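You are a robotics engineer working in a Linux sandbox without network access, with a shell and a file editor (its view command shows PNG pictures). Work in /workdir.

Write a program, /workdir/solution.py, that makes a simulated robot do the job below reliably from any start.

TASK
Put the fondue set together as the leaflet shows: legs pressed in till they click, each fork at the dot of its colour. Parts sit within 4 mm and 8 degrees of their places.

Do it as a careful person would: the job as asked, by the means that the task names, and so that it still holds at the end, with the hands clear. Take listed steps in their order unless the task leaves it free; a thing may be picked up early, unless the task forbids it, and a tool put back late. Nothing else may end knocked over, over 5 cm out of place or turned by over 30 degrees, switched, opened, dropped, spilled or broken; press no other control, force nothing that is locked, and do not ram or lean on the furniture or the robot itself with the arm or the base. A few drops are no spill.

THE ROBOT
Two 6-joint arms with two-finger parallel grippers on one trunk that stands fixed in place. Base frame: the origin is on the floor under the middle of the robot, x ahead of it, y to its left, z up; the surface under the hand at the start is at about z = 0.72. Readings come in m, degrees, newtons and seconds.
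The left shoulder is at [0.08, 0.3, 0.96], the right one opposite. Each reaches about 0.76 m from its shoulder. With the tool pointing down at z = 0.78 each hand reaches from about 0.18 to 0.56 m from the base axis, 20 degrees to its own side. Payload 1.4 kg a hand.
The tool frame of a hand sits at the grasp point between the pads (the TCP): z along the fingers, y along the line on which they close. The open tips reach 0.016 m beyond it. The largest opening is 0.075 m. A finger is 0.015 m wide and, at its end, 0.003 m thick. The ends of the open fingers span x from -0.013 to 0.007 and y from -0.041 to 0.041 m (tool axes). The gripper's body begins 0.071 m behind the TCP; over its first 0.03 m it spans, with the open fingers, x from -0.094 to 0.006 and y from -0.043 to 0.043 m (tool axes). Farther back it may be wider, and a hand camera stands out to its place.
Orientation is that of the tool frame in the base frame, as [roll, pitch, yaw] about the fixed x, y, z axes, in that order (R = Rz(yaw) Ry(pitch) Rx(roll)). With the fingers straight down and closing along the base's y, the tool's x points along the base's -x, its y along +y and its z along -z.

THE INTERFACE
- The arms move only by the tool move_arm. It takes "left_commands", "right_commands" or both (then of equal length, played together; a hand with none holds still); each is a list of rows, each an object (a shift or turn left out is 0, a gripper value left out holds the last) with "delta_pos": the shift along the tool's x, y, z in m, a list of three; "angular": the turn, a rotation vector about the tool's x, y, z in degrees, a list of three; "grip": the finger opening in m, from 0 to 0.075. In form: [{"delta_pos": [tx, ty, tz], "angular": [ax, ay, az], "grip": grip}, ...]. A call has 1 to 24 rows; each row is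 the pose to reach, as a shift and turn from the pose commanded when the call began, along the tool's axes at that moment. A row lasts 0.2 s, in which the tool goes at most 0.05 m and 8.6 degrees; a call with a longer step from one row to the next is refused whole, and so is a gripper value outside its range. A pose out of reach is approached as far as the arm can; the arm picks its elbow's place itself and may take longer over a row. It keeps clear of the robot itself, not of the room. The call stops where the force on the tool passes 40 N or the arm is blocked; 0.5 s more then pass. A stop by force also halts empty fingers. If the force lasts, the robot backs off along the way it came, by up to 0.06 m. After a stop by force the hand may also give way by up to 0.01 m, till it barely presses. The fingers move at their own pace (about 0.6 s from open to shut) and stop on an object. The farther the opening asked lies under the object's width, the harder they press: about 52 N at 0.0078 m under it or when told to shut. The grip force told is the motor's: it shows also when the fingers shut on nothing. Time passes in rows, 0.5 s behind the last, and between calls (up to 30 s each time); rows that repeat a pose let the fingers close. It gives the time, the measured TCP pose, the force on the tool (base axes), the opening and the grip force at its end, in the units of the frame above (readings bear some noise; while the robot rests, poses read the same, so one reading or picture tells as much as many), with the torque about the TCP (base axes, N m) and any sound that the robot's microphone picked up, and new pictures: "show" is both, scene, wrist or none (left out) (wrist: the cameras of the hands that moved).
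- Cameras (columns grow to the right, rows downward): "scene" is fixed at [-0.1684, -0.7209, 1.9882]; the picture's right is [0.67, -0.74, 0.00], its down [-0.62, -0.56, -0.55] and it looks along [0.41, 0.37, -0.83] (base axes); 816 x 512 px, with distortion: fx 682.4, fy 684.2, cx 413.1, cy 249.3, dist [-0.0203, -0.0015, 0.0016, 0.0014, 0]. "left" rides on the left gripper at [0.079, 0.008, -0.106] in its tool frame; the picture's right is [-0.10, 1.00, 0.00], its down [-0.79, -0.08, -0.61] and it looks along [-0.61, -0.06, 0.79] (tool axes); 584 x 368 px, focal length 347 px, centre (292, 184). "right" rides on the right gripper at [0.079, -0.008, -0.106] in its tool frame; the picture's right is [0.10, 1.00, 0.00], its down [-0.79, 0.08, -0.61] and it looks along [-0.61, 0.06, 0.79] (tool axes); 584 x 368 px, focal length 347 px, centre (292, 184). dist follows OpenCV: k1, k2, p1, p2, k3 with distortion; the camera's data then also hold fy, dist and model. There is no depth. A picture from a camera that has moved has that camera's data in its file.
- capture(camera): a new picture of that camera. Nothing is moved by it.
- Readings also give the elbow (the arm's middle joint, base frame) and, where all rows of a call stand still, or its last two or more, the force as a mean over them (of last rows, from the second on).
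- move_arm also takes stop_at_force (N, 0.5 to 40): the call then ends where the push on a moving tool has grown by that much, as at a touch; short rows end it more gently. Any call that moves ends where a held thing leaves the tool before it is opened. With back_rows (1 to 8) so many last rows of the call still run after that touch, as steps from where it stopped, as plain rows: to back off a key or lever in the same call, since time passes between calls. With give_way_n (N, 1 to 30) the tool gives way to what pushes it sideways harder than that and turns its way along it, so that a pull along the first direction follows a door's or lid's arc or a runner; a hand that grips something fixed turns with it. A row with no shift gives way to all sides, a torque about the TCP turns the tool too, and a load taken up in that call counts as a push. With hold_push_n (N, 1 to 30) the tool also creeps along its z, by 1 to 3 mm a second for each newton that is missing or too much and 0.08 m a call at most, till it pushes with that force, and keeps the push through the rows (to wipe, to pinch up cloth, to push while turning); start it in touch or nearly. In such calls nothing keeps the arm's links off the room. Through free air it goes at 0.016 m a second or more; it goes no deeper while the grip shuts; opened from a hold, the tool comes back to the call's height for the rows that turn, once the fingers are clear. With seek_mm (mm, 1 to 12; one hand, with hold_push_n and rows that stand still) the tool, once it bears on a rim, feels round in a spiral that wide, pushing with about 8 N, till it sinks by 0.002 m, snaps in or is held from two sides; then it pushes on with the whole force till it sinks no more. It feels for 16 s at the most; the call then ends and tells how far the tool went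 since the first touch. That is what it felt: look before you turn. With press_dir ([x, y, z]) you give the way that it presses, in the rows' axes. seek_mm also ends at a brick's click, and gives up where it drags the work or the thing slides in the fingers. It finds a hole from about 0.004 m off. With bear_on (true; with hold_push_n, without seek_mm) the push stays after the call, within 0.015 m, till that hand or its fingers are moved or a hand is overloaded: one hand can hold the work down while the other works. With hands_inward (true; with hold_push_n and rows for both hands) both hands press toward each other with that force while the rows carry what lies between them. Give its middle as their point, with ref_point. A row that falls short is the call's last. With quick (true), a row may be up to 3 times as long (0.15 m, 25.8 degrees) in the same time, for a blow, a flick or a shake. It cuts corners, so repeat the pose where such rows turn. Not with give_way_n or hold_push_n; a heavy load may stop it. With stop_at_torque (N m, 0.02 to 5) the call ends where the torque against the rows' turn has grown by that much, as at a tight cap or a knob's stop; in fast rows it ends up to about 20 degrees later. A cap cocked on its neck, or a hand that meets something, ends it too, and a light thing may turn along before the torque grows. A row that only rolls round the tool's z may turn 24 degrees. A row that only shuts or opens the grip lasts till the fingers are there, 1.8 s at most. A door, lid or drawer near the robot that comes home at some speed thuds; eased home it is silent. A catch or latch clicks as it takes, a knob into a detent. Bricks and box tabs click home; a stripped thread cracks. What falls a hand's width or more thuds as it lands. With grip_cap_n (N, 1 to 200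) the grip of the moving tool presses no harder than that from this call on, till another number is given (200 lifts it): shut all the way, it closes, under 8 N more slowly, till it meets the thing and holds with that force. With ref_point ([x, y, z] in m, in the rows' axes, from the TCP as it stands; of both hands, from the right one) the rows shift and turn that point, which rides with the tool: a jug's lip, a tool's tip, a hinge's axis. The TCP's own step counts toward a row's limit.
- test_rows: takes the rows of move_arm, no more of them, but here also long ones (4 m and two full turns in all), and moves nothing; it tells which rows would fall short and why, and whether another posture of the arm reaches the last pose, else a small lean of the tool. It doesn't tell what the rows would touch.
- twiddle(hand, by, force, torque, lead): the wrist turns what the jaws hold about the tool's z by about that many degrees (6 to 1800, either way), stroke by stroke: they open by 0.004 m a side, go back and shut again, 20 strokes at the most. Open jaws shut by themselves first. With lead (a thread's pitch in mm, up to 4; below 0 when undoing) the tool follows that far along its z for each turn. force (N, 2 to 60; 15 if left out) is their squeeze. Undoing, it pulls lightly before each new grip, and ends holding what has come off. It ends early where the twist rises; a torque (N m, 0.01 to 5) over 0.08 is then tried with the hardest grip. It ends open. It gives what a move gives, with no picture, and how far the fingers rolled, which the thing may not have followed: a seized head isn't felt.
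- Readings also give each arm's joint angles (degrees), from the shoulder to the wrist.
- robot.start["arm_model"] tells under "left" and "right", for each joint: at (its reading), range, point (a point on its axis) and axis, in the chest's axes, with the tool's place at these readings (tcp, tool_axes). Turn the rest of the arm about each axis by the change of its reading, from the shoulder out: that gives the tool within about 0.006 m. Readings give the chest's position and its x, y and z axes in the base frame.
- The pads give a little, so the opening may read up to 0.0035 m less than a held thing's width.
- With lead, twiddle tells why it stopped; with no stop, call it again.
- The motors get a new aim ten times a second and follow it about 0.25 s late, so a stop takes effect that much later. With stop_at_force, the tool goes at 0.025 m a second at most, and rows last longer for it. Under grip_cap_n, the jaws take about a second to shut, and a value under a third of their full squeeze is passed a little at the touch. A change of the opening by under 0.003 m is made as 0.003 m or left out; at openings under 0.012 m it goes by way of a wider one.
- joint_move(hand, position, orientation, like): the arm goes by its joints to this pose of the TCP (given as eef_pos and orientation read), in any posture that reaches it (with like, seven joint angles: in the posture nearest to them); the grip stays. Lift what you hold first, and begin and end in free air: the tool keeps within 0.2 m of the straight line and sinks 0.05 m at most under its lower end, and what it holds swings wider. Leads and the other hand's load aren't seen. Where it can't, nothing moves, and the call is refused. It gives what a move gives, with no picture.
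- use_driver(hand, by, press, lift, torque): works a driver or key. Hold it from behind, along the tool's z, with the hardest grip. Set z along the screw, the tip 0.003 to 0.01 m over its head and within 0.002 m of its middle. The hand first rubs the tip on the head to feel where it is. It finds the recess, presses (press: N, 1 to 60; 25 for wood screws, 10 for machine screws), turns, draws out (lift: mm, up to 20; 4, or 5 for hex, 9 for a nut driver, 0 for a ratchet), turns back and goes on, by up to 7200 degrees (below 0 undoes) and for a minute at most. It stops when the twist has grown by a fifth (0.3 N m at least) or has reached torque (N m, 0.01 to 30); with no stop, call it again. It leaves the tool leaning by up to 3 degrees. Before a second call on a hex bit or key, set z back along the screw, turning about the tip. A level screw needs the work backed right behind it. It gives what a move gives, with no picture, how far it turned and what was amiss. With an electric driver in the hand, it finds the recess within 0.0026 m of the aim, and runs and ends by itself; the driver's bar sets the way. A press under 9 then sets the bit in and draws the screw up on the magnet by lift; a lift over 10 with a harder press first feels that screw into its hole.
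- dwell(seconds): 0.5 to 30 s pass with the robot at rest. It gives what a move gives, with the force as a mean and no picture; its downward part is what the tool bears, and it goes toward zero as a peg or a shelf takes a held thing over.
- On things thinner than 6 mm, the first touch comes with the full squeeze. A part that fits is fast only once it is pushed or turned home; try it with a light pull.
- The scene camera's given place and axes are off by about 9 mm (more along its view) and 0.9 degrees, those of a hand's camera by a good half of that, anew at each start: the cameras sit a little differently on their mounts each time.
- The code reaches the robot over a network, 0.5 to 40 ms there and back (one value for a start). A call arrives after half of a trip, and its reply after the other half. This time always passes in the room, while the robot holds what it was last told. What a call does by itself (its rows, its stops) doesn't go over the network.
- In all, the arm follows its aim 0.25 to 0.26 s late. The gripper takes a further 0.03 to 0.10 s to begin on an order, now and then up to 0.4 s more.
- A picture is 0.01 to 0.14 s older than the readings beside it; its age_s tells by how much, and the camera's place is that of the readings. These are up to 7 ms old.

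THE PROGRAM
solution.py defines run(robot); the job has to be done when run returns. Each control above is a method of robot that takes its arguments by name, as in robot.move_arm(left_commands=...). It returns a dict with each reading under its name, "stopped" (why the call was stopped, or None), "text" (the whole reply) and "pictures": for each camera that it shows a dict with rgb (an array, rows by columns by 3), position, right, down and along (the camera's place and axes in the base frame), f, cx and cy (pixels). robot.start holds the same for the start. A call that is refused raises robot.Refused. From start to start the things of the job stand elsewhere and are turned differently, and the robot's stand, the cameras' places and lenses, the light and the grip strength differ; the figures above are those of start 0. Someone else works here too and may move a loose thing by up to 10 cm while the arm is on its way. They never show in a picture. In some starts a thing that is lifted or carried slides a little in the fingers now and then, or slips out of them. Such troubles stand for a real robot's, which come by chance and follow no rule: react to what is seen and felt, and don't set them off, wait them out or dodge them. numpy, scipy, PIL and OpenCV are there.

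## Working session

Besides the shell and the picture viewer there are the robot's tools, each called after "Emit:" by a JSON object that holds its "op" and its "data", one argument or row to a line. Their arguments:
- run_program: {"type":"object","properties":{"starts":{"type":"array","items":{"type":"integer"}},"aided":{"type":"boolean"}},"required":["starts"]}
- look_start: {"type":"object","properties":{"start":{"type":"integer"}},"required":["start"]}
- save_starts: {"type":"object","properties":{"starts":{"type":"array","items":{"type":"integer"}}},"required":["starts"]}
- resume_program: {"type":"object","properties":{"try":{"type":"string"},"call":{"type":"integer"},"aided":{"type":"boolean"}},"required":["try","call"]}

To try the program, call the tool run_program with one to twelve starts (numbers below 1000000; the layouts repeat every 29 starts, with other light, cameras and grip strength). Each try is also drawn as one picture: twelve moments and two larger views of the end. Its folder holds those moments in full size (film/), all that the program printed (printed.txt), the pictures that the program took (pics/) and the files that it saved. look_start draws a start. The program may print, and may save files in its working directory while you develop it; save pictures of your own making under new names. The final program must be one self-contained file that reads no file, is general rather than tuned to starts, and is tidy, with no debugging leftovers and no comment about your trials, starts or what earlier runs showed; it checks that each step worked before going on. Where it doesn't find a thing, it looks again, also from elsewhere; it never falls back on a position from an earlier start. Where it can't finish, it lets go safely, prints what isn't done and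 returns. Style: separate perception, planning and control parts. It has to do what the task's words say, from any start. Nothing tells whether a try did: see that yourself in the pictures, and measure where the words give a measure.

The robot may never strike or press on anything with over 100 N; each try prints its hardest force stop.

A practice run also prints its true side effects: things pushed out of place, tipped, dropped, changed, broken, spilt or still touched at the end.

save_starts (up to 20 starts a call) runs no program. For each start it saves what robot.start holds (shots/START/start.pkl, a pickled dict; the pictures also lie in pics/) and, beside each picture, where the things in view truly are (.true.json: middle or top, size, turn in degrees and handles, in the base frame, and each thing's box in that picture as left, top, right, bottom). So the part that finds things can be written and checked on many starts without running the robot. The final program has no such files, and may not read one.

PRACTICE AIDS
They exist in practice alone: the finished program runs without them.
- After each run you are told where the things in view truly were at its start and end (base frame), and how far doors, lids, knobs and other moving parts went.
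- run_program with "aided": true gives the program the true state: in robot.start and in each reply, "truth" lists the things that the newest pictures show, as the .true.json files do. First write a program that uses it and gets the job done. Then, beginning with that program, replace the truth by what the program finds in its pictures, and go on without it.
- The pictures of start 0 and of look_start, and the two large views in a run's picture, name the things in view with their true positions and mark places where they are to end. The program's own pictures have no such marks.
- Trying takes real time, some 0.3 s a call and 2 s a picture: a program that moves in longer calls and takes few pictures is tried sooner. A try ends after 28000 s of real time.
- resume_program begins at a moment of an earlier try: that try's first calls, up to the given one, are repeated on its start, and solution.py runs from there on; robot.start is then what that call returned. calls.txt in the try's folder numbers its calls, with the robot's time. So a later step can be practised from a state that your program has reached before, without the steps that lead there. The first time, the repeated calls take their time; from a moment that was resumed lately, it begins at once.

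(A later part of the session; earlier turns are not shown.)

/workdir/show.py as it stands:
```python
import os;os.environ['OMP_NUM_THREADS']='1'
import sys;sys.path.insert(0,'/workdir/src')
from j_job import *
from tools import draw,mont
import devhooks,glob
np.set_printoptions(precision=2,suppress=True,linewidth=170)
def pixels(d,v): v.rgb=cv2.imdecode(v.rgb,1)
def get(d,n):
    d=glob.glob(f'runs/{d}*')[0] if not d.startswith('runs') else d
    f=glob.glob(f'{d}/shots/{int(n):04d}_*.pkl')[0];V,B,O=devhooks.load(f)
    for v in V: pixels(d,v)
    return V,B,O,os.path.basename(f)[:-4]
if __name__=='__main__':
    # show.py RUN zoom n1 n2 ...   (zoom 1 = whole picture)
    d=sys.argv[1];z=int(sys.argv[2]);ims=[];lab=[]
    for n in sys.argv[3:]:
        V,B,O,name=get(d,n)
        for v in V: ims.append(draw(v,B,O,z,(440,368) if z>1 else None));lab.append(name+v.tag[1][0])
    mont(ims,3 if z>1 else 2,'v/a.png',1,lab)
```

```bash
cd /workdir; cat src/f_planning.py
```

```text
from c_models import *

# =============================================================================
# Planning: grips, paths and viewpoints that are in reach and touch nothing
# =============================================================================

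SLACK = 2.5               # degrees that every joint keeps from its ends
FAR = 0.03                # clearances beyond this count as equal


def with_radius(points):
    return np.c_[points, np.zeros(len(points))]


class Room:
    """What an arm has to keep clear of."""

    def __init__(self, bodies, floor=TABLE):
        self.bodies, self.floor = [*bodies, TRUNK], floor
        self.backs = [inverse(body.pose) for body in self.bodies]
        corners = np.array([apply(body.pose, list(product(*body.shape.bounds.T))) for body in self.bodies])
        self.low, self.high = corners.min(1) - FAR, corners.max(1) + FAR

    def gaps(self, balls):
        """How far each ball (x, y, z, radius) is from everything."""
        points, radii = balls[..., :3].reshape(-1, 3), balls[..., 3].ravel()
        gaps = np.minimum(points[:, 2] - radii - self.floor, FAR)
        low, high = points - radii[:, None], points + radii[:, None]
        for k in np.flatnonzero(((self.low < high.max(0)) & (self.high > low.min(0))).all(1)):
            near = np.flatnonzero(((self.low[k] < high) & (self.high[k] > low)).all(1))
            if len(near):
                found = self.bodies[k].shape.distance(apply(self.backs[k], points[near])) - radii[near]
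                gaps[near] = np.minimum(gaps[near], found)
        return gaps.reshape(balls.shape[:-1])

    def clearance(self, side, tools, gap, load=None):
        """The least gap of hand, arm and load (points in the tool's frame) at each pose of the tool."""
        local = hand_balls(gap)
        if load is not None:
            local = np.vstack([local, with_radius(load)])
        hand = np.concatenate([apply(tools, local[:, :3]), np.tile(local[:, 3:], (len(tools), 1, 1))], -1)
        return self.gaps(np.concatenate([hand, arm_balls(side, solve(side, tools)[0])], 1)).min(1)


def strain(q, slack):
    """How near a posture is to the joints' ends or to the full stretch."""
    return np.exp(-slack / 7) + np.exp((STRAIGHT + LEAST_BEND - q[..., 2]) / 4)


def posture_cost(q, slack):
    """How much a posture is disliked: strained, or with a twisted wrist."""
    return 1.5 * strain(q, slack) + 0.3 * ((q[..., 4] - 90) / 40) ** 2 + 0.3 * (q[..., 5] / 80) ** 2


def crowding(clearance, wanted):
    return 2 * max(0.0, 1 - clearance / wanted) ** 2


@dataclass
class Stop:
    """A hand at a part, taking it or leaving it."""
    cost: float
    tool: np.ndarray      # the tool's pose with the part at rest
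    gap: float            # the opening with which the fingers pass the part
    away: np.ndarray      # the shift of the empty hand to where it is clear of the part
    lift: np.ndarray      # the shift of the full hand to where the part is free


class Station:
    """Finds how one hand can best work at a part that rests at a pose, for each of its grips."""

    def __init__(self, arm, kind, rest, bodies, stuck=0.0, opening=(0.02, 0.011), grips=None):
        self.arm, self.kind, self.rest, self.stuck, self.opening = arm, kind, rest, stuck, opening
        self.grips = grips or kind.grips
        self.room, self.crowded = Room(bodies), Room([*bodies, Body(kind.shape, rest)])
        self.tools = (rest @ pose(rot_z(kind.turns))) @ np.array([grip.tool for grip in self.grips])[:, None]
        centre = pose(attitude(bearing(rest[:3, 3] - SHOULDER[arm.side]), 30), rest[:3, 3])
        error = step_between(centre, arm.reading_for(centre))
        read = pose(turn(np.degrees(error[3:])) @ self.tools[..., :3, :3], self.tools[..., :3, 3] + error[:3])
        q, slack = solve(arm.side, read)
        self.costs = np.where(slack > SLACK - 2, posture_cost(q, np.maximum(slack, 0)), np.inf)
        self.bounds, self.surcharges = self.costs.min(1), np.array([grip.cost for grip in self.grips], float)
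        self.found = {}

    def best(self, index):
        """The cheapest Stop with this grip, or None."""
        if index not in self.found:
            best = None
            for k in np.argsort(self.costs[index]):
                if self.costs[index, k] >= (best.cost if best else np.inf):
                    break
                stop = self.check(self.grips[index], self.tools[index, k], self.costs[index, k])
                if stop and (not best or stop.cost < best.cost):
                    best = stop
            self.found[index] = best
        return self.found[index]

    def check(self, grip, tool, cost):
        side = self.arm.side
        gaps = [min(grip.span + extra, OPEN) for extra in self.opening]
        if self.room.clearance(side, tool[None], gaps[-1])[0] < MM or not self.arm.reaches(tool, gaps[-1]):
            return None
        inward = -heading(bearing(tool[:3, 3] - SHOULDER[side]))
        load = apply(inverse(grip.shut), self.kind.shape.skin)
        if self.stuck:
            lifts = [self.rest[:3, 2] * (self.stuck + 0.008)]
        else:
            lifts = [UP * (0.032 if self.kind.name == "tin" else 0.025) + inward * back for back in (0, 0.015, -0.02, 0.035, -0.04)]
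        lift, lift_cost = self.way_out(tool, grip.width, lifts, lambda tools: min(
            self.room.clearance(side, tools, grip.width).min(), 2 * self.room.gaps(with_radius(apply(tools[-1], load))).min()))
        if lift is None:
            return None
        top = apply(self.rest, self.kind.shape.skin)[:, 2].max() - tool[2, 3] + 0.028
        ways = [unit(way) for way in (UP * 0.4 - tool[:3, 2], UP, -tool[:3, 2], UP + inward)]
        aways = [way * min(top / max(way[2], 0.1), 0.055 if way[2] < 0.95 else top) for way in ways]
        best = None
        for n, gap in enumerate(gaps):
            away, away_cost = self.way_out(tool, gap, aways, lambda tools: min(
                self.room.clearance(side, tools, gap).min(), 3 * self.crowded.clearance(side, tools, gap).min()))
            if away is not None and (not best or cost + lift_cost + away_cost + 0.3 * n < best.cost):
                best = Stop(cost + lift_cost + away_cost + 0.3 * n, tool, gap, away, lift)
                if away_cost < 0.3:
                    break
        return best

    def way_out(self, tool, gap, shifts, clearance_of):
        """The best of these shifts of the tool, and its cost."""
        best = None, np.inf
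        for n, shift in enumerate(shifts):
            if 0.15 * n < best[1] and self.arm.reaches(shifted(tool, shift), gap):
                clearance = clearance_of(shifted(tool, np.linspace(0, 1, 3 + int(norm(shift) / 0.02))[:, None] * shift))
                cost = 0.15 * n + crowding(clearance, 0.006)
                if norm(shift) > 0.07:
                    cost += strain(*solve(self.arm.side, self.arm.reading_for(shifted(tool, shift))))
                if clearance > MM and cost < best[1]:
                    best = shift, cost
        return best


@dataclass
class Transfer:
    """One hand takes a part and sets it down elsewhere."""
    cost: float
    side: str
    grip: Grip
    take: Stop
    leave: Stop
    rest: np.ndarray      # where the part is to come to rest


def best_transfer(sources, targets, limit=np.inf):
    """The cheapest Transfer under the limit between Stations, which are given for each hand."""
    options = sorted((source.surcharges[k] + source.bounds[k] + target.bounds[k], n, k)
                     for n, (source, target) in enumerate(zip(sources, targets))
                     for k in range(len(source.bounds)))
    best = None
    for bound, n, k in options:
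        if bound >= (best.cost if best else limit):
            break
        take = sources[n].best(k)
        leave = take and targets[n].best(k)
        if leave:
            cost = sources[n].surcharges[k] + take.cost + leave.cost
            if cost < (best.cost if best else limit):
                best = Transfer(cost, sources[n].arm.side, sources[n].grips[k], take, leave, targets[n].rest)
    return best


def sloped(kind, T, slope):
    """The pose of a part that lies at T, once it is lifted by so many degrees about its lower end."""
    foot, R = apply(T, UP * kind.shape.bounds[0, 2]), turn(np.cross(T[:3, 2], UP) * slope)
    return pose(R, foot - R @ foot) @ T


def rest_stop(arm, places, bodies):
    """The Stop at which a hand can leave its part at one of these poses, or None. A slant gives the hand more room."""
    kind, pivot = arm.part.kind, unit(arm.held[1, :3] * (1, 1, 0))
    for height, slope, T in product((0, 0.01, 0.025), (0, 7, 14, 22, 32), places):
        if tilt_of(T) > 45:
            T, slants = sloped(kind, T, slope), [np.eye(4)]
        else:
            slants = [pose(R, -UP * (kind.shape.skin @ R[2]).min()) for R in (turn(pivot * a) for a in {slope, -slope})]
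        for slant in slants:
            grip = Grip(slant @ arm.grasp.tool, arm.width, 0.0)
            stop = Station(arm, kind, raised(T, height), bodies, grips=[grip]).best(0)
            if stop:
                return stop
    return None


def seat_station(arm, seat, bodies, grips=None, drop=None):
    drop = seat.kind.drops[0] if drop is None else drop
    station = Station(arm, seat.kind, raised(seat.pose, drop), bodies, seat.clear - drop, (0.014, 0.008), grips or seat.kind.holds)
    station.costs += [[0.15 * max(0, lean_of(grip.tool) - seat.kind.steepest)] for grip in station.grips]
    return station


class Planner:
    """Chooses which hand brings which part where."""

    EASY = 3.0            # a transfer that costs more is not made if there is a better way
    RELAY = 1.5           # what it costs to put a part down and take it up again

    def __init__(self, arms, scene):
        self.arms, self.scene = list(arms), scene
        self.tried = []           # the part, hand and grip of each transfer so far; a second try had better differ

    def sources(self, part, *gone):
        """How each hand can take a part where it lies, once some other things are gone."""
        stations = [Station(arm, part.kind, part.pose, self.scene.obstacles(part, *gone), part.stuck) for arm in self.arms]
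        for station, (moved, side, grip) in product(stations, self.tried):
            if moved is part and side == station.arm.side:
                station.surcharges += [0.1 + 0.4 * (apart(grip.tool, g.tool)[1] < 8) for g in station.grips]
        return stations

    def effort(self, part, *gone):
        """What it costs to take a part at all."""
        sources = self.sources(part, *gone)
        transfer = best_transfer(sources, sources)
        return (transfer.cost + transfer.grip.cost) / 2 if transfer else np.inf

    def direct(self, seats, part=None):
        """The part for the first of these seats, chosen so that the others can follow, and its Transfer or None."""
        parts = [seats[0].wants or part] if seats[0].wants or part else self.scene.loose(seats[0].kind.name)
        sources, transfers = [self.sources(part) for part in parts], []
        for n, seat in enumerate(seats[:len(parts)]):
            bodies = self.scene.obstacles(*parts) + [Body(seat.kind.shape, earlier.pose) for earlier in seats[:n]]
            targets = [seat_station(arm, seat, bodies) for arm in self.arms]
            transfers.append([best_transfer(source, targets) for source in sources])
        costs = [[min(transfer.cost if transfer else np.inf, 2 * self.EASY) for transfer in row] for row in transfers]
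        costs[0] = np.multiply(costs[0], 1.3)       # the easy ones first: that makes room for the others
        k = linear_sum_assignment(costs)[1][0]
        return parts[k], transfers[0][k]

    def stations(self, part, rest, grips):
        return [Station(arm, part.kind, rest, self.scene.obstacles(part), grips=grips) for arm in self.arms]

    def parking_places(self, part, near, avoid=()):
        """Poses in which a part can rest for a while on bare, level ground; roomy ones near a point first."""
        scene, kind = self.scene, part.kind
        spots = lattice((0.18, 0.42, 0), 0.03) + (0.43, scene.base.place[1] + 0.03, 0)
        spots[:, 2] = scene.ground(spots)
        room = Room([*scene.things(part), *avoid], -np.inf)
        ways = [] if kind.is_rod else list(rot_z([0] if kind.is_round else np.arange(0, 360 / len(kind.turns), 40)))
        if kind.is_rod or tilt_of(part.pose) > 50:
            ways += [rot_z(yaw) @ rot_y(90) for yaw in range(0, 360, 45)]
        places = []
        for R in ways:
            poses = np.array([kind.resting(R, spot) for spot in spots])
            skins = apply(poses, kind.shape.skin[::max(1, len(kind.shape.skin) // 40)])
            under = scene.ground((spots[:, None] + 1.25 * (skins - spots[:, None])).reshape(-1, 3)).reshape(len(spots), -1)
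            space = room.gaps(np.insert(skins, 3, 0.035, axis=2)).min(1) + 0.035
            on_table = TABLE_TOP.distance(apply(inverse(scene.rack.pose), spots)) <= 0
            worth = np.where((np.ptp(under, axis=1) < MM) & (space > 0.012) & on_table,
                             space - 0.1 * norm(spots - near, axis=1), -np.inf)
            for _ in range(max(2, 8 // len(ways))):
                k = worth.argmax()
                if np.isfinite(worth[k]):
                    places.append((worth[k], poses[k]))
                worth[norm(spots - spots[k], axis=1) < 0.08] = -np.inf
        return [T for _, T in sorted(places, key=lambda place: -place[0])]

    def relay(self, part, seat=None, limit=np.inf, avoid=()):
        """The Transfer to a parking place, chosen so that the part can well go on from there to its seat; or None."""
        sources, bodies, best = self.sources(part), self.scene.obstacles(part), None
        targets = seat and [seat_station(arm, seat, bodies) for arm in self.arms]
        for T in self.parking_places(part, (part.middle + self.scene.base.place) / 2, avoid):
            middles = self.stations(part, T, part.kind.grips)
            first = best_transfer(sources, self.stations(part, T, part.kind.holds), limit)
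            second = first and best_transfer(middles, targets or middles, limit - first.cost)
            if second:
                best, limit = first, first.cost + second.cost - 0.3
        return best

    def blocker(self, part):
        """The loose part, if any, that is worth moving to lessen the effort of taking this one."""
        effort = self.effort(part)
        neighbours = [body for body in self.scene.loose() if effort > self.EASY and body is not part and not body.stuck
                      and norm(body.middle - part.middle) < 0.15 + body.shape.radius]
        efforts = [self.effort(part, body) for body in neighbours]
        return neighbours[np.argmin(efforts)] if min(efforts, default=np.inf) < effort - self.RELAY else None

    def haul(self, goal):
        """The arm, and its tool's pose on the base, that can best drag the base to a pose by a socket or a leg."""
        scene, options = self.scene, []
        way = np.array([between(scene.base.pose, goal, share) for share in np.linspace(0, 1, 6)])
        room, rest = Room(scene.obstacles()), Room(scene.things(*scene.assembly()), -np.inf)
        gaps = rest.gaps(np.insert(apply(way, BASE.skin), 3, 0, axis=2)).min(1)
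        if gaps.min() < min(0.008, gaps[0] - MM):
            return None
        for at, tilt, azimuth in product(SOCKETS, (10, 25, 40), range(0, 360, 15)):
            has_leg = any(part.seat and part.seat.at[:2] == at for part in scene.named("leg"))
            hold = pinch((*at, BOARD + (40 if has_leg else 3.5)), azimuth, tilt, 8)
            for arm in self.arms:
                q, slack = solve(arm.side, way @ hold)
                if slack.min() > 3 * SLACK:
                    lever = np.cross(scene.base.pose[:3, :2] @ at * MM, unit(goal[:3, 3] - scene.base.place))[2]
                    options.append((posture_cost(q, slack).max() + 10 * abs(lever) + has_leg, arm, hold))
        for _, arm, hold in sorted(options, key=lambda option: option[0]):
            approach = scene.base.pose @ hold @ pose(p=np.linspace((0, 0, 0), (0, 0, -0.04), 4))
            if (room.clearance(arm.side, approach, 0.04).min() > 0.003 and all(map(arm.reaches, way @ hold))
                    and rest.clearance(arm.side, way @ hold, 0.04).min() > 0.008):
                return arm, hold
        return None

    def base_aside(self, part):
        """The pose, if any, to which it is worth dragging the base to lessen the effort of taking a part."""
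        scene, start, effort = self.scene, self.scene.base.pose, self.effort(part)
        if effort < self.EASY or scene.ground([part.middle])[0] > MAT + MM:       # what lies on the base would ride along
            return None
        least, best = self.effort(part, *scene.assembly()), (effort - self.RELAY, None)
        shifts = lattice((0.12, 0.06, 0), (0.02, 0.02, 1))
        for shift in sorted(shifts[shifts[:, 0] <= 0], key=norm)[1:]:
            if least + 10 * norm(shift) < best[0] and self.haul(shifted(start, shift)):
                scene.move_base(shifted(start, shift))
                best = min(best, (self.effort(part) + 10 * norm(shift), shift), key=lambda b: b[0])
                scene.move_base(start)
        spares = () if best[1] is None else (0.012, 0.006, 0)         # it will not stop just where it should
        return next(filter(self.haul, (shifted(start, best[1] + unit(best[1]) * spare) for spare in spares)), None)


def detours(side, start, goal):
    """Joint angles through which a way from one pose to another might lead."""
    poses = []
    middle = forward(side, (solve(side, start)[0] + solve(side, goal)[0]) / 2)[0]
    for T in (start, goal, middle):
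        inward = -heading(bearing(T[:3, 3] - SHOULDER[side]))
        poses += [shifted(T, UP * up + inward * back) for up in (0.025, 0.06, 0.11, 0.17) for back in (0, 0.04, 0.11)]
        poses += [shifted(T, UP * up - inward * 0.05) for up in (0.04, 0.11, 0.17)]
        poses += [shifted(T, -T[:3, 2] * back) for back in (0.04, 0.09)]
        poses += [pose(attitude(bearing(-inward), 30), SHOULDER[side] - inward * out + UP * 0.07) for out in (0.33, 0.45)]
    q, slack = solve(side, np.array(poses))
    return q[slack > SLACK]


def creep_out(arm, reading, tool, room, load):
    """Joint angles along a chain of short steps that leads from a tight spot up into the open."""
    dice, chain = np.random.default_rng(0), []
    for _ in range(9):
        shifts, turns = dice.normal(0, 0.013, (150, 3)) + UP * 0.012, Rotation.from_rotvec(dice.normal(0, 0.05, (150, 3)))
        q, slack = solve(arm.side, pose(turns.as_matrix() @ reading[:3, :3], reading[:3, 3] + shifts))
        tools = pose(turns.as_matrix() @ tool[:3, :3], tool[:3, 3] + shifts)[slack > SLACK][:50]
        if not len(tools):
            break
        k = np.argmax(0.03 * np.log(np.clip(room.clearance(arm.side, tools, arm.gap, load), 1e-5, 0.022)) + tools[:, 2, 3])
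        chain.append(q[slack > SLACK][k])
        tool, reading = tools[k], forward(arm.side, chain[-1])[0]
    return np.reshape(chain, (-1, 6))


class Roadmap:
    """Postures of an arm, the first two being the ends of a way, and the search for that way among them."""

    def __init__(self, arm, q, tools, room, load, cruise):
        self.side, self.gap, self.q, self.room, self.load, self.cruise = arm.side, arm.gap, q, room, load, cruise
        nodes = forward(arm.side, q)[0]
        self.ends, self.own = nodes[:2], arm.own
        self.errors = np.array([step_between(node, tool) for node, tool in zip(nodes, tools)])
        self.at_ends = room.clearance(arm.side, tools[:2], arm.gap, load)
        self.own_at_ends = min(self.own.clearance(arm.side, self.ends, arm.gap).min() - MM, 0.004)
        self.lengths = norm(nodes[:, None, :3, 3] - nodes[:, :3, 3], axis=2) + 0.0015 * np.abs(q[:, None] - q).max(2)

    def is_clear(self, a, b, margin):
        """Whether a leg keeps the margin and the cruising height; near the ends it may be tighter and lower."""
        share = np.linspace(0, 1, 3 + int(self.lengths[a, b] / 0.018))[:, None]
        read = forward(self.side, self.q[a] + (self.q[b] - self.q[a]) * share)[0]
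        error = self.errors[a] + (self.errors[b] - self.errors[a]) * share
        tools = pose(Rotation.from_rotvec(error[:, 3:]).as_matrix() @ read[:, :3, :3], read[:, :3, 3] + error[:, :3])
        offsets = read[:, None, :3, 3] - self.ends[:, :3, 3]
        lowest = self.ends[:, 2, 3] + self.errors[:2, 2] + 0.6 * norm(offsets[..., :2], axis=2) - 0.008
        least, gone = np.minimum(self.at_ends * 0.7, self.at_ends - MM), norm(offsets, axis=2)
        needed = np.maximum(least + 10 * margin * gone, np.minimum(least + 0.3 * gone, MM))
        return ((tools[:, 2, 3] >= np.minimum(lowest.min(1), self.cruise)).all()
                and (self.room.clearance(self.side, tools, self.gap, self.load) >= np.minimum(needed.min(1), margin)).all()
                and (self.own.clearance(self.side, read, self.gap) >= self.own_at_ends).all())

    def search(self, margin):
        """The postures at the corners of the shortest clear way, or None."""
        costs, passed = self.lengths + 0.05, set()
        for _ in range(300):
            before = dijkstra(costs, indices=1, return_predecessors=True)[1]
            if before[0] < 0:
                break
            way = [0]
            while way[-1] != 1:
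                way.append(before[way[-1]])
            for a, b in sorted(set(zip(way, way[1:])) - passed, key=min):
                if not self.is_clear(a, b, margin):
                    costs[a, b] = costs[b, a] = 0
                    break
                passed.add((a, b))
            else:
                return self.q[way]
        return None


def route(arm, start, goal, room, load=None, cruise=0.81):
    """The joint angles at the corners of a clear way from the tool's pose to another, or None."""
    ends = np.array([arm.reading, arm.reading_for(goal)])
    q = np.vstack([solve(arm.side, ends)[0], detours(arm.side, *ends)])
    for margin, is_tight in ((0.02, False), (0.014, True), (0.009, False), (0.005, False)):
        if is_tight:
            q = np.vstack([q, *(creep_out(arm, reading, tool, room, load) for reading, tool in zip(ends, (start, goal)))])
        tools = np.array([start, *(arm.truth_for(T) for T in forward(arm.side, q[1:])[0])])
        clearances = room.clearance(arm.side, tools, arm.gap, load)
        free = clearances >= min(0.7 * clearances[:2].min(), clearances[:2].min() - MM, margin)
        corners = Roadmap(arm, q[free], tools[free], room, load, cruise).search(margin)
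        if corners is not None:
            return corners
    return None


SIGHT = unit(np.array([-0.42, 0, 0.907]))     # the middle of what the fingers leave free, in the tool's axes


def viewpoints(arm, points, room, distance, direction, screens=(), unlike=None):
    """Poses from which the hand's camera sees most of some points, about from this distance and in this direction.

    With unlike, the place of another view, they are chosen to be well to the side of that.
    """
    side, target = arm.side, points.mean(0)
    out = bearing(target - SHOULDER[side])
    swing, tilt, far = np.array(list(product(range(-70, 71, 10), range(-30, 71, 10), (0.85, 1, 1.2, 1.45, 1.8)))).T
    R = attitude(out + swing, tilt)
    cameras = target - R @ SIGHT * (distance * far)[:, None]
    tools = pose(R, cameras - R @ arm.mount[:3, 3])
    q, slack = solve(side, tools)
    costs = posture_cost(q, np.maximum(slack, 0)) + 12 * np.log(far) ** 2 + 12 * (1 - R @ SIGHT @ unit(direction))
    if unlike is not None:
        costs += 6 * np.exp(-(wrap(bearing(cameras - target) - bearing(unlike - target)) / 22) ** 2)
    found = []
    for k in np.argsort(costs):
        if len(found) >= 3 and costs[k] > sorted(found)[2][0]:
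            break
        if slack[k] > SLACK + 3 and room.clearance(side, tools[k:k + 1], arm.gap)[0] > 0.02 and arm.reaches(tools[k], arm.gap):
            hidden = np.zeros(len(points), bool)
            for body in screens:
                back = inverse(body.pose)
                hidden |= body.shape.hides(apply(back, cameras[k]), apply(back, points))
            if not hidden.all():
                found.append((costs[k] + 8 * hidden.mean(), k))
    return [tools[k] for _, k in sorted(found)[:3]]


def looking(azimuth, slant):
    """The direction of a look that slants from straight down toward the azimuth."""
    return heading(azimuth) * np.sin(np.radians(slant)) - UP * np.cos(np.radians(slant))
```

```bash
cd /workdir; awk -F'[][]' '$2>=1036' runs/033_start185/log.txt | cut -c1-220 | grep -v '^ ' | head -60; for d in runs/03[0-3]_*; do grep -h 'PLACED pot' $d/log.txt | sed "s|^|$d |"; done
```

```text
[12.0,-5.6,-18.9],
[13.8,6.7,-8.3]] dots [[-6.1,-0.7,5.5],
[12.1,1.5,-14.8],
[7.4,-6.2,-5.9]]
[1036] measure 2 0.69 slid [0.2,-0.2,-0.6] [-0.3,-0.2,-0.0] bias [-0.3,0.7,0.6] gap 6.70
[1036] down [0.1,-0.4,1.7] tilt 0.26
[1041] PLACED ring 0.72 [0.5,-0.8,1.4] tilt 0.47 yaw -120.17
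[1042] CHECKPOINT placed cpu 236 t 1442
[1042] ==== pot left 0.30 from [413.9,255.9,729.2] lean 20.21 grip [15.6,-63.0,69.5] open 24.50
[1047] inspect pot 0.78 moved [2.8,-1.4,-0.4] tilt 0.33 bias [0.0,0.0,0.0]
[1047] ==== pot left 0.31 from [416.6,254.5,728.8] lean 20.33 grip [15.6,-63.0,69.5] open 24.50
[1050] inspect pot 0.84 moved [-1.2,-0.7,-1.0] tilt 0.23 bias [0.0,0.0,0.0]
[1052] inspect pot 0.81 moved [0.0,0.0,-0.2] tilt 0.19 bias [0.0,0.0,0.0]
[1053] at grip [-0.4,0.3,1.1] [0.0,-0.2,0.4]
[1054] gap 4.10 4.50 58.90 [0.2,-0.2,0.0]
[1056] measure 1 0.70 slid [-0.7,0.1,-1.3] [0.8,0.0,-0.3] bias [0.0,0.0,0.0] gap 4.10
[1062] measure 2 0.56 slid [0.0,0.0,0.1] [0.7,-0.0,2.1] bias [0.7,1.0,-0.3] gap 4.10
[1062] hover [3.3,5.3,14.8] tilt 2.13 yaw -2.31
[1069] measure 2 0.61 slid [-0.0,-0.2,-0.1] [-0.1,-0.0,-0.6] bias [0.1,0.8,-1.3] gap 4.10
[1069] hover [-0.0,1.0,4.8] tilt 0.19 yaw 0.49
[1073] settled [-0.0,0.1,9.3] tilt 0.03 [-2.9,4.8,-6.1]
[1074] pecked [-0.2,-0.1,-2.6] tilt 0.03 [1.9,-3.1,1.8]
[1076] measure 2 0.60 slid [0.0,-0.0,-0.2] [-0.2,-0.0,-0.7] bias [0.6,1.0,-0.4] gap 4.10
[1076] down [0.5,0.0,-1.5] tilt 0.19
[1081] PLACED pot 0.64 [0.4,0.4,-1.8] tilt 0.26 yaw 0.58
[1082] CHECKPOINT placed cpu 242 t 1493
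[1082] ==== guard right 0.06 from [536.2,-428.6,729.5] lean 5.33 grip [38.7,-4.4,30.0] open 22.80
[1087] inspect guard 0.74 moved [0.6,-0.8,-2.3] tilt 0.42 bias [0.0,0.0,0.0]
[1090] inspect guard 0.74 moved [-0.1,-0.5,0.2] tilt 0.50 bias [0.0,0.0,0.0]
[1091] at grip [-0.3,-0.0,-0.3] [-2.6,0.3,0.4]
[1092] gap 3.00 2.80 59.30 [-4.2,1.3,0.8]
[1094] measure 1 0.72 slid [-1.6,-0.7,-0.4] [-0.4,0.1,0.0] bias [0.0,0.0,0.0] gap 3.00
[1101] measure 2 0.64 slid [0.1,0.1,-0.0] [-0.2,0.1,0.1] bias [-0.4,0.6,1.0] gap 3.00
[1101] hover [-0.8,1.7,20.6] tilt 0.29 yaw -0.47
[1105] measure 2 0.68 slid [-0.1,0.1,0.1] [-0.1,0.0,0.1] bias [-0.9,1.0,0.8] gap 3.00
[1105] hover [-0.3,0.8,8.9] tilt 0.17 yaw -0.02
[1106] settled [0.1,-0.0,8.0] tilt 0.29 [2.5,-0.4,0.5]
[1107] pecked [0.5,-0.2,-1.4] tilt 0.16 [-0.3,-0.2,2.1]
[1109] measure 2 0.74 slid [-0.1,0.1,-0.2] [-0.3,-0.2,0.1] bias [-1.0,1.2,1.1] gap 3.00
[1109] down [0.4,0.4,-1.2] tilt 0.37
[1114] PLACED guard 0.78 [0.6,0.3,-1.2] tilt 0.39 yaw -70.00
[1115] CHECKPOINT placed cpu 249 t 1538
[1126] check cup 0.88 0.76 161.06 [1.0,-0.6,-0.3] 1.49
[1126] check cup 0.55 0.52 48.14 [0.6,-0.9,-0.5] 0.72
[1126] check cup 0.50 0.42 218.44 [-0.4,-0.4,-0.4] 1.28
[1126] check cup 0.77 0.62 98.68 [1.3,0.3,-0.4] 1.49
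[1126] check fork 0.88 0.84 132.86 [0.2,-0.2,0.9] 0.31
[1126] check fork 0.94 0.28 51.06 [0.4,-0.5,0.7] 0.23
[1126] check fork 0.93 0.92 108.91 [0.6,0.4,0.7] 0.28
[1126] check fork 0.87 0.63 186.58 [0.3,0.8,0.9] 0.25
[1126] check fork 0.95 0.73 67.07 [0.3,0.5,0.8] 0.19
[1126] check fork 0.85 0.78 108.69 [0.3,-0.7,1.3] 0.65
[1126] check pot 0.32 0.26 407.83 [-0.4,0.1,-1.5] 0.24
[1126] check guard 0.67 0.67 1071.01 [0.5,-0.2,-1.1] 0.07
runs/030_start117 [1324] PLACED pot 0.65 [-0.5,1.1,-1.2] tilt 0.30 yaw -0.08
runs/030_start118 [1314] PLACED pot 0.60 [-0.4,1.3,-2.7] tilt 0.47 yaw -0.23
runs/030_start135 [1110] PLACED pot 0.42 [-3.6,2.2,0.4] tilt 2.08 yaw -2.75
runs/031_start124 [1036] PLACED pot 0.62 [-0.5,-0.8,-2.8] tilt 0.42 yaw -1.56
runs/031_start137 [1009] PLACED pot 0.51 [0.3,0.9,-1.8] tilt 0.40 yaw -0.09
runs/031_start142 [957] PLACED pot 0.63 [-0.8,1.0,-2.1] tilt 0.25 yaw 0.73
runs/032_start150 [1019] PLACED pot 0.53 [-1.0,0.3,-1.5] tilt 0.81 yaw 2.17
runs/032_start155 [1563] PLACED pot 0.59 [0.1,-0.1,-1.6] tilt 0.40 yaw 0.96
runs/032_start156 [1140] PLACED pot 0.64 [1.8,0.4,-1.8] tilt 0.22 yaw -0.07
runs/033_start165 [954] PLACED pot 0.69 [0.7,0.1,-1.5] tilt 0.21 yaw 0.02
runs/033_start167 [1161] PLACED pot 0.68 [1.5,-0.2,-0.8] tilt 0.15 yaw 0.61
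runs/033_start172 [908] PLACED pot 0.70 [-0.5,0.8,-1.0] tilt 0.20 yaw 0.13
runs/033_start185 [1081] PLACED pot 0.64 [0.4,0.4,-1.8] tilt 0.26 yaw 0.58
runs/033_start189 [897] PLACED pot 0.73 [-0.2,1.0,-1.5] tilt 0.30 yaw -0.46
runs/033_start192 [1045] PLACED pot 0.56 [-0.2,-0.9,-1.6] tilt 0.26 yaw 2.51
```

```bash
cd /workdir; sed -n 1,363p src/c_models.py
```

```text
from b_arm import *

# =============================================================================
# The fondue set: the shapes of its parts, how they may be gripped, where they belong
# =============================================================================

TABLE, MAT = 0.720, 0.729                 # heights of the table and of the mat that the parts come on
BOARD, RAIL, RACK = 17.6, 140.0, 121.5    # mm: tops of the base's board, of its rail and of the fork rack
CENTRE = (-17.5, 0.0)                     # mm in the base's frame, whose x points at the rail
SOCKETS = [tuple(CENTRE + 68.2 * heading(a)[:2]) for a in (0, 120, 240)]
CUP_RINGS = [(x, y) for y in (-113.4, 113.4) for x in (-19.5, -104.9)]
SLOT = 36.1                               # mm from fork to fork
PITCH = [SLOT * (k - 2.5) for k in range(6)]
HOLES, DOTS = [(123.7, y) for y in PITCH], [(112.3, y) for y in PITCH]
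LEG_SHOULDER, FORK_TIP, FORK_TOP = 84.7, -114.5, 83.5
HANDLE_BEARING = 155.0                    # the pot's handle in the leaflet's view from above


def base_shape():
    shape, x, y = Shape(), 142.6, 147.5
    for s, z in product((1, -1), (0, BOARD)):
        shape.line((s * x, 20 - y, z), (s * x, y - 20, z)).line((20 - x, s * y, z), (x - 20, s * y, z))
    shape.box((-x, x), (-y, y), (0, BOARD), edges=False)
    shape.tube((BOARD, BOARD + 5.3), 30.8, 27.5, CENTRE, edges="TtBb")
    for at in CUP_RINGS:
        shape.tube((BOARD, BOARD + 4.2), 26.8, 23.65, at, edges="TtBb")
    for at in SOCKETS:
        shape.tube((BOARD, BOARD + 15.2), 10.6, 6.5, at)
    shape.box((106.5, 134.7), (-125.6, 125.6), (128.5, RAIL))
    for side in ((111.8, 123.3), (-123.3, -111.8)):
        shape.box((111.8, 130.1), side, (BOARD, 128.5))
    for hole, dot in zip(HOLES, DOTS):
        shape.circle(RAIL, 4, hole).circle(RAIL + 0.3, 5, dot)
    return shape


def rack_shape():
    shape = Shape().box((-125.2, 125.2), (-13.2, 13.2), (109.5, RACK))
    for side in ((111, 122.6), (-122.6, -111)):
        shape.box(side, (-9.2, 9.2), (0, 109.5))
    return shape


def ring_shape():
    shape = Shape().tube((0, 12.3), 51.6, 45.2, edges="TtBbw")
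    for angle in (0, 120, 240):
        frame = pose(rot_z(angle))
        shape.tube((0, 8.5), 8.7, 4.2, (68, 0), frame).box((50.6, 60.5), (-4.8, 4.8), (0, 8.5), frame, edges=False)
        for y in (4.8, -4.8):
            shape.line((52, y, 8.5), (59, y, 8.5), frame=frame)
    return shape


def handle_shape():
    frame = pose(rot_y(90), (0.066, 0, 0.0555))
    return Shape().tube((0, 19.4), 5, frame=frame, edges="w").tube((19.4, 82.7), (7.7, 10.2), frame=frame, edges="TBw")


def pot_shape():
    return (Shape().tube((16.5, 76.3), 66.15, 63.2, edges="Ttbw").tube((6, 16.5), (55, 66.15), edges="")
            .tube((0, 6), 44, edges="").joined(HANDLE, np.eye(4)))


def guard_shape():
    return (Shape().tube((0, 6.4), 61, 55, edges="").tube((6.4, 9.6), 68.4, 37.1, edges="TB")
            .tube((6.6, 24.8), 40.2, 37.1, edges="Ttbw").circle(10.8, 40.25))


BASE, RACK_SHAPE, HANDLE = base_shape(), rack_shape(), handle_shape()
BASE_BULK = base_shape().box((106.5, 134.7), (-125, 125), (BOARD, 128.5), edges=False)   # no reaching under the rail
HOLDER = Shape().tube((0, 19), 11.9, 6.75)
LEAFLET = (Shape().line((0, -214, 0), (0, 214, 0), (0, 214, 303), (0, -214, 303), (0, -214, 0), frame=pose(rot_y(28.4)))
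           .box((0, 20), (-214, 214), (0, 303), pose(rot_y(28.4)), edges=False))
# These are in the rack's frame: the rack and the legs' holders are fixed to the mat.
MAT_SHAPE = Shape().box((-139, 220), (-21, 885), (-9, 0), edges=False)
TABLE_TOP = Shape().box((-164, 700), (-290, 925), (-20, 40), edges=False)
NEXT_TABLE = Shape().box((-50, 800), (1025, 1500), (-20, 100), edges=False)
RIGHT_SIDE = (Shape().box((-900, -290), (-500, 25), (-729, 500), edges=False)
              .box((-900, 900), (-500, -310), (-729, 900), edges=False))      # the chest of drawers and the wall
RACK_FROM_BASE = np.array([-0.04, -0.43, 0])                                  # roughly
HOLDERS_AT = (0.19, 0.804, 0)
ELBOW_ROOM = Shape().tube((-50, 100), 120, edges="")      # the space that a hand needs round a part


@dataclass
class Grip:
    """A way to hold a part: the tool's pose in the part's frame, and the width between the pads."""
    tool: np.ndarray
    width: float
    cost: float
    shut: np.ndarray = None       # the tool's pose in the part's frame once the pads have turned the part
    span: float = None            # what the open fingers have to pass before that

    def __post_init__(self):
        if self.shut is None:
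            self.shut, self.span = self.tool, self.width


def pinch(point, azimuth, tilt, level, short=0.0, most=12.0):
    """The tool's pose when the fingertips' lowest corner is level with a point (mm) of the part.

    The upright line through that point crosses the middle of the pads so many mm higher up, or
    lies beyond their middle by short; the pads reach past it by so many mm at the most.
    """
    R = attitude(0, tilt)
    u, _, v = R @ np.insert(FINGER_PROFILE[[0, 1, 2, 3, -1]], 1, 0, axis=1).T
    share = (v.min() + level - v) / (np.roll(v, -1) - v + 1e-9)
    crossings = (u + share * (np.roll(u, -1) - u))[(share >= 0) & (share < 1)]
    middle = np.clip(crossings.mean(), *((crossings.max() - most, np.inf) if tilt > 0 else (-np.inf, crossings.min() + most)))
    return pose(rot_z(azimuth) @ R, (np.array(point) - rot_z(azimuth) @ (middle + short * np.sign(tilt), 0, v.min())) * MM)


def grips_across(width, heights, level, tilts, lean_cost, shorts=(0,)):
    """Grips across a round part; heights maps each height of the fingertips to its cost."""
    return [Grip(pinch((0, 0, z), 0, tilt, level(z), short), width * MM,
                 cost + lean_cost * ((tilt - 10) / 30) ** 2 + 0.25 * short)
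            for z, cost in heights.items() for tilt in tilts for short in shorts if not short or abs(tilt) >= 40]


def grips_at_stretch(radius, top, flare, deep=15.0):
    """Grips on the near wall of a vessel that the arm only just reaches. They tip it up as they shut."""
    def tool(lean, roll):
        R = attitude(0, lean, roll)
        return pose(R, ((-radius, 0, top) - R @ (-4, 0, 15.6 - deep) - rot_y(-lean)[:, 0] * span(lean) / 2) * MM)

    def span(lean):
        return deep * np.tan(np.radians(lean - flare))

    return [Grip(tool(flare + lean, roll), 5 * MM, 0.06 * lean + 0.1, tool(flare, roll), span(flare + lean) * MM)
            for lean, roll in product((30, 35, 40, 45, 50, 55), (90, -90))]


def grips_with_tips(width, heights):
    """Grips that reach only just past the axis of a rod, and so can take it off the table."""
    grips = []
    for z, tilt in product(heights, (*range(-135, -29, 15), 30, 45, 60, 70, 80, 90, 105, 120, 135)):
        R = attitude(0, tilt)
        corners = np.insert(FINGER_PROFILE, 1, 0, axis=1) @ R.T
        tip = corners[np.argmax(corners[:, 0] * tilt)]
        grips.append(Grip(pose(R, ((np.sign(tilt) * (width / 2 - 2.3), 0, z) - tip) * MM), width * MM, 1.0))
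    return grips


def grips_when_fallen(width, z):
    """Grips across a round part that lies on its side or upside down."""
    return [Grip(pose(R, (UP * z - R @ (-3, 0, 7)) * MM), width * MM, 1.0)
            for R in (attitude(0, sign * tilt) for sign in (1, -1) for tilt in (45, 60, 75, 90, 110, 130, 145))]


def grips_on_wall(radius, width, z, level, angles, tilts, lean_cost):
    """Grips with one finger inside a round wall and one outside."""
    return [Grip(pinch(radius * heading(angle) + UP * z, angle + way, tilt, level, most=np.inf), width * MM,
                 lean_cost * ((tilt - 10) / 30) ** 2)
            for angle in angles for way in (90, -90) for tilt in tilts]


@dataclass(eq=False)
class Kind:
    """A kind of part."""
    name: str
    shape: Shape
    grips: list
    turns: np.ndarray     # the turns about its axis that leave it looking the same
    depth: float          # how far it goes down into its place
    play: float           # how far off it may be and still go in
    colours: dict         # the least share that each of its colours has in a picture of it
    count: int = 1
    drops: tuple = (0,)   # how far over its place it may be let go, the best first
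    steepest: float = 90  # the lean of the hand beyond which a push turns it in the fingers
    level: float = 0.011  # the height at which its colours show best from above

    @property
    def is_rod(self):
        return self.name in ("leg", "fork")

    @property
    def is_round(self):
        return self.turns is ROUND

    @property
    def holds(self):
        """Its grips as they are once the fingers have shut."""
        return [Grip(grip.shut, grip.width, grip.cost) for grip in self.grips]

    def resting(self, R, spot):
        """Its pose when it is turned like this and rests with its middle over a spot."""
        middle = R @ self.shape.bounds.mean(0)
        return pose(R, spot - middle * (1, 1, 0) - UP * (self.shape.skin @ R[2]).min())


ROUND = np.arange(0, 360, 10.0)
TILTS = (-60, -50, -40, -30, -20, -10, 0, 10, 20, 30, 40, 45, 50, 54, 57, 60)
LEANS = (-10, 5, 20, 35, 45)
KINDS = {kind.name: kind for kind in (
    Kind("burner", Shape().tube((0, 29.7), 26.05, 22.65).tube((0, 4), 22.65, edges="T"),
         grips_across(51.8, {10: 0, 17: 0.4}, lambda z: 8, TILTS, 0.5, (0, 8, 15)) + grips_at_stretch(24.4, 29.7, 0)
         + grips_when_fallen(51.8, 15), ROUND, 5.3 * MM, 1.6 * MM, {"grey": 0.06, "black": 0}, steepest=43, level=0.028),
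    Kind("tin", Shape().tube((0, 35.2), 21.35, edges="TBw").circle(35.4, 18.9),
         grips_across(42.7, {26.5: 0, 23: 0.8, 15: 1}, lambda z: 5, TILTS, 0.4, (0, 7)) + grips_when_fallen(42.7, 17),
         ROUND, 25 * MM, 1.0 * MM, {"blue": 0.12}, drops=(0.003, 0.005, 0.007)),
    Kind("cover", Shape().tube((0, 24.9), 29.85, 26.8, edges="TBw").tube((23.9, 26.9), 28, 11.7, edges="Ttb"),
         grips_across(59.7, {6: 0, 13: 0.4}, lambda z: 8, TILTS, 0.8, (0, 8)) + grips_when_fallen(59.7, 12),
         ROUND, 8 * MM, 0.7 * MM, {"brass": 0.4}, steepest=28),
    Kind("snuffer", Shape().tube((0, 4.5), 10, edges="").tube((4.5, 7.3), 19.6, edges="TBw")
         .tube((7.3, 26), 7.3, edges="TBw"),
         grips_across(14.6, {11: 0, 15: 0.5}, lambda z: 7, TILTS, 0.5) + grips_when_fallen(14.6, 19),
         ROUND, 4.5 * MM, 1.5 * MM, {"grey": 0.25}),
    Kind("leg", Shape().tube((0, LEG_SHOULDER), 5.7, edges="TBw").tube((LEG_SHOULDER, 96.3), 2.95, edges="Tw"),
         grips_across(11.4, {45: 0, 57: 0.1, 68: 0.4}, lambda z: 10, TILTS, 0.3) + grips_with_tips(11.4, (15, 45, 60, 75)),
         ROUND, 15.2 * MM, 0.8 * MM, {"black": 0.4}, 3),
    Kind("cup", Shape().tube((0, 34.4), (20.5, 26.8), (17.4, 24)).tube((0, 4.6), 17.9, edges="T"),
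         grips_across(53, {19: 0, 24: 0.5}, lambda z: 34 - z, TILTS, 0.3, (0, 8)) + grips_at_stretch(25.4, 34.4, 10.4)
         + grips_when_fallen(50, 19), ROUND, 4.2 * MM, 3 * MM, {"green": 0.1, "grey": 0}, 4, steepest=48, level=0.028),
    Kind("fork", Shape().tube((0, FORK_TOP), (6.55, 6.85), edges="TBw").circle(65.6, 6.85).tube((-9, 0), 3.7, edges="w")
         .tube((-17, -9), (1.6, 3.7), edges="w").tube((-88, -17), 1.6, edges="w").tube((FORK_TIP, -88), 3, edges=""),
         grips_across(13.6, {18: 0.1, 33: 0, 48: 0.2}, lambda z: 10, (20, 30, 40, 50, 55, 60, 65, 70), 0.1)
         + grips_with_tips(13.6, (8, 24, 40, 56, 74)), ROUND, -FORK_TIP * MM, 1.2 * MM, {"orange": 0.15}, 6),
    Kind("ring", ring_shape(), grips_on_wall(48.4, 6.4, 2.5, 9.8, (35, 48, 60, 72, 85), LEANS, 0.6),
         np.array([0, 120, 240.0]), 11.6 * MM, 1.2 * MM, {"black": 0.3}),
    Kind("pot", pot_shape(), grips_on_wall(64.7, 4.5, 53, 23, range(40, 321, 20), LEANS, 0.6),
         np.array([0.0]), 6 * MM, 1.2 * MM, {"grey": 0.1, "orange": 0.05}, level=0.04),
    Kind("guard", guard_shape(), grips_on_wall(38.7, 2.8, 14, 11, (0,), LEANS, 0.6), ROUND, 6.4 * MM, 1.5 * MM,
         {"grey": 0.25}))}


FORKS_IN_RACK = [pose(p=(x * MM, 0, RACK * MM)) for x in PITCH]
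HOLDERS_IN_ROW = [pose(p=(0, y * MM, 0)) for y in (-50, 0, 50)]
FULL_RACK, FULL_HOLDERS = rack_shape(), Shape()
for _frame in FORKS_IN_RACK:
    FULL_RACK.joined(KINDS["fork"].shape, _frame)
for _frame in HOLDERS_IN_ROW:
    FULL_HOLDERS.joined(HOLDER, _frame).joined(KINDS["leg"].shape, _frame)


class Part(Body):
    """One part of the set."""

    def __init__(self, kind, T):
        super().__init__(kind.shape, T, kind.name)
        self.kind = kind
        self.origin = T           # where it was last taken from
        self.seat = None          # where it sits, once it is in its place
        self.is_dim = False       # whether a search has shown it just where a single look had missed it

    @property
    def stuck(self):
        """How far it has to be drawn along its axis to come free: a rod stands only in a hole."""
        return self.kind.depth + 0.004 if self.kind.is_rod and tilt_of(self.pose) < 25 else 0.0


def on_base(base, at, z, angle=0.0):
    """The pose of something that stands at this point (mm) of the base."""
    return base.pose @ pose(rot_z(angle), np.r_[at, z] * MM)


@dataclass(eq=False)
class Seat:
    """The place of one part: on the base or on another part, at a point (mm) and a turn in the base's axes."""
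    kind: Kind
    base: Body
    bearer: Body
    at: tuple
    angle: float = 0.0
    wants: Part = None    # the part that belongs here, where not any of its kind will do

    @property
    def clear(self):
        """How far over this place a part is free of all that stands there; the tin stands out of the burner."""
        return self.kind.depth + (0.015 if self.kind.name == "cover" else 0.004)

    @property
    def pose(self):
        return pose(self.base.pose[:3, :3], self.bearer.place) @ pose(rot_z(self.angle), np.multiply(self.at, MM))

    def holds(self, T):
        """Whether a part seen at this pose sits in this place. One that has missed it stands higher, or tilts."""
        offset, turned = T[:3, 3] - self.pose[:3, 3], np.abs(wrap(yaw_of(T) - yaw_of(self.pose) - self.kind.turns)).min()
        is_sunk = -0.006 < offset[2] < 0.0036 and norm(offset[:2]) + 1.5 * max(offset[2], 0) < 0.0065
        return is_sunk and tilt_of(T) < 5 and turned < 5.5

    def snug(self, T):
        """The pose nearest to T that the play of this place allows; only a fork can lean in it."""
        middle = UP * self.kind.shape.bounds[:, 2].mean()
        offset = apply(T, middle) - apply(self.pose, middle)
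        aside = unit(offset[:2]) * min(norm(offset[:2]), 1.2 * self.kind.play)
        level = pose(rot_z(yaw_of(T)), self.pose[:3, 3] + np.r_[aside, np.clip(offset[2], -0.003, 0.002)])
        return T if self.kind.name == "fork" else level


STEPS = {"burner": (None, [(*CENTRE, BOARD)]),
         "tin": ("burner", [(0, 0, 4.3)]),
         "cover": ("burner", [(0, 0, 22)]),
         "snuffer": ("cover", [(0, 0, 22.2)]),
         "leg": (None, [(*at, BOARD) for at in SOCKETS]),
         "cup": (None, [(*at, BOARD) for at in CUP_RINGS]),
         "fork": (None, [(*at, RAIL) for at in HOLES]),
         "ring": (None, [(*CENTRE, BOARD + LEG_SHOULDER)]),
         "pot": ("ring", [(0, 0, 6.3)]),
         "guard": ("pot", [(0, 0, 70.4)])}      # the leaflet's steps: what each kind of part sits on, and where


class Scene:
    """What is known of the things on the table."""

    def __init__(self):
        self.base = self.rack = self.leaflet = None
        self.holders, self.parts = [], []
        self.lost = []            # the things that have to be found again

    def named(self, name):
        return [part for part in self.parts if part.name == name]

    def things(self, *without):
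        """The bodies that a camera can see."""
        return [body for body in (self.base, self.rack, self.leaflet, *self.holders, *self.parts)
                if body and body not in without]

    def seats(self, name):
        """The places for the parts of one kind."""
        bearer, points = STEPS[name]
        return [Seat(KINDS[name], self.base, self.named(bearer)[0] if bearer else self.base, point,
                     HANDLE_BEARING * (name == "pot")) for point in points]

    def assembly(self):
        return [self.base, *(part for part in self.parts if part.seat)]

    def landmarks(self):
        """The base and the parts that stand still on it."""
        return [body for body in self.assembly() if body.name != "fork"]

    def loose(self, name=None):
        """The parts, of one kind or of all, that are not in their places."""
        return [part for part in self.parts if not part.seat and name in (None, part.name)]

    def is_on_base(self, part):
        """Whether a part is on the base, over it or close by."""
        return (np.abs(apply(inverse(self.base.pose), part.middle)[:2]) < BASE.bounds[1, :2] + 0.04).all()

    def move_base(self, T):
        """Notes that the base, with all that sits on it, stands at this pose."""
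        shift = pose(rot_z(yaw_of(T)), (*T[:2, 3], MAT)) @ inverse(self.base.pose)
        for body in self.assembly():
            body.pose = shift @ body.pose

    def missing(self):
        """The kinds of which not all parts have been found."""
        return [kind for kind in KINDS.values() if len(self.named(kind.name)) < kind.count]

    def ground(self, points):
        """The height of the table, the mat or the board at each of these points."""
        heights = np.full(len(points), TABLE)
        for body, shape, top in ((self.rack, MAT_SHAPE, MAT), (self.base, BASE, MAT + BOARD * MM)):
            if body:
                local = apply(inverse(body.pose), points)[:, :2]
                heights[((local > shape.bounds[0, :2]) & (local < shape.bounds[1, :2])).all(1)] = top
        return heights

    def obstacles(self, *without):
        """The bodies that a hand has to keep clear of."""
        bodies = [Body(BASE_BULK, body.pose, body.name) if body is self.base else body for body in self.things(*without)]
        if self.rack:
            return bodies + [Body(shape, self.rack.pose) for shape in (MAT_SHAPE, NEXT_TABLE, RIGHT_SIDE)]
        return bodies + [Body(RIGHT_SIDE, pose(p=base.place + RACK_FROM_BASE)) for base in bodies]
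```

```bash
cd /workdir; python3 show.py 033_start185 1 1081 1114 1126; ./rw 033_start185 1076 1127 | cut -c1-150
```

```text
1077 {}[(l,1)]None [0.2839,-0.2425,0.9663] [0.8,-0.1,0.7] 0.0747
1078 {}[(l,4)]None [0.2839,-0.2425,0.9663] [0.9,-0.5,0.9] 0.0747
1079 {}[(l,4)]None [0.2839,-0.2425,0.9663] [0.0,0.0,-0.8] 0.0747
1082 econds:0.5}[]None [0.2839,-0.2425,0.9663] [0.6,-0.2,0.8] 0.0747
1083 {}[(l,15)]None [0.2839,-0.2425,0.9664] [0.3,-0.6,-0.7] 0.0747
1084 {}[(l,9)]None [0.2839,-0.2424,0.9664] [1.2,-0.7,-1.5] 0.0747
1085 {}[(r,1)]None [0.2843,-0.2418,0.9664] [-0.3,-1.0,-0.3] 0.0226
1086 {}[(r,17)]None [0.5188,-0.4687,0.7856] [-4.5,2.0,0.9] 0.0226
1088 {}[(r,1)]None [0.5168,-0.4693,0.7819] [-3.4,1.5,-0.1] 0.0226
1089 {}[(r,4)]None [0.5171,-0.4704,0.7669] [-1.7,1.0,0.4] 0.0226
1091 {}[(r,1)]None [0.5174,-0.4711,0.7591] [-2.6,0.3,0.4] 0.0226
1092 {}[(r,1)]None [0.5179,-0.4718,0.7591] [-4.2,1.3,0.8] 0.003
1093 {}[(r,5)]None [0.5174,-0.4725,0.7842] [3.2,-0.9,-1.4] 0.003
1095 {}[(r,7)]None [0.4812,-0.4598,0.8923] [3.8,-0.9,-1.0] 0.003
1096 {}[(r,12)]None [0.375,-0.3051,1.0002] [2.5,-0.6,-0.1] 0.003
1097 {}[(r,7)]None [0.3762,-0.192,0.9588] [-3.0,-1.8,-1.9] 0.003
1098 {}[(l,1)]None [0.3763,-0.192,0.9589] [-1.4,0.2,-1.3] 0.003
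1099 {}[(l,23)]None [0.3764,-0.1919,0.959] [-0.5,-0.1,-1.3] 0.003
1102 {}[(r,3)]None [0.3768,-0.1921,0.9478] [-0.9,-0.2,-0.4] 0.003
1103 {}[(r,3)]None [0.3772,-0.193,0.9478] [-0.6,0.4,-0.2] 0.003
1106 {}[(r,3)]None [0.3777,-0.1936,0.9471] [2.5,-0.4,0.5] 0.003
1107 {hold_push_n:4}[(r,8)]None [0.378,-0.1938,0.9377] [-0.3,-0.2,2.1] 0.003
1110 {}[(r,1)]None [0.3782,-0.1941,0.9377] [0.4,0.3,-0.1] 0.017
1111 {}[(r,1)]None [0.377,-0.1947,0.9444] [-0.3,0.6,-0.5] 0.017
1112 {}[(r,4)]None [0.3771,-0.1952,0.9596] [0.2,-0.1,-1.3] 0.017
1115 econds:0.5}[]None [0.3772,-0.1952,0.9597] [-0.2,-0.7,-0.2] 0.017
1116 {}[(l,22)]None [0.3773,-0.1951,0.96] [-0.6,0.0,0.2] 0.017
1117 {}[(r,1)]None [0.3775,-0.1951,0.9605] [-0.6,-1.0,0.3] 0.0751
1118 {}[(r,4)]None [0.3403,-0.2069,0.9858] [2.1,1.0,0.8] 0.0751
1119 {}[(r,4)]None [0.2925,-0.1859,0.986] [1.6,0.7,0.8] 0.0751
1121 {}[(r,11)]None [0.318,-0.4554,1.0359] [-1.5,1.7,-2.0] 0.0751
1122 {}[(l,22)]None [0.318,-0.4559,1.0366] [0.4,0.9,-0.5] 0.0751
1124 {}[(l,22)]None [0.318,-0.4559,1.0367] [-0.3,0.7,-0.8] 0.0751
1125 {}[(r,14)]None [0.271,-0.2598,0.9457] [-0.9,0.0,-0.6] 0.0751
1127 {}[(r,14)]None [0.3187,-0.4573,1.0369] [-1.2,0.9,-1.5] 0.0751
```

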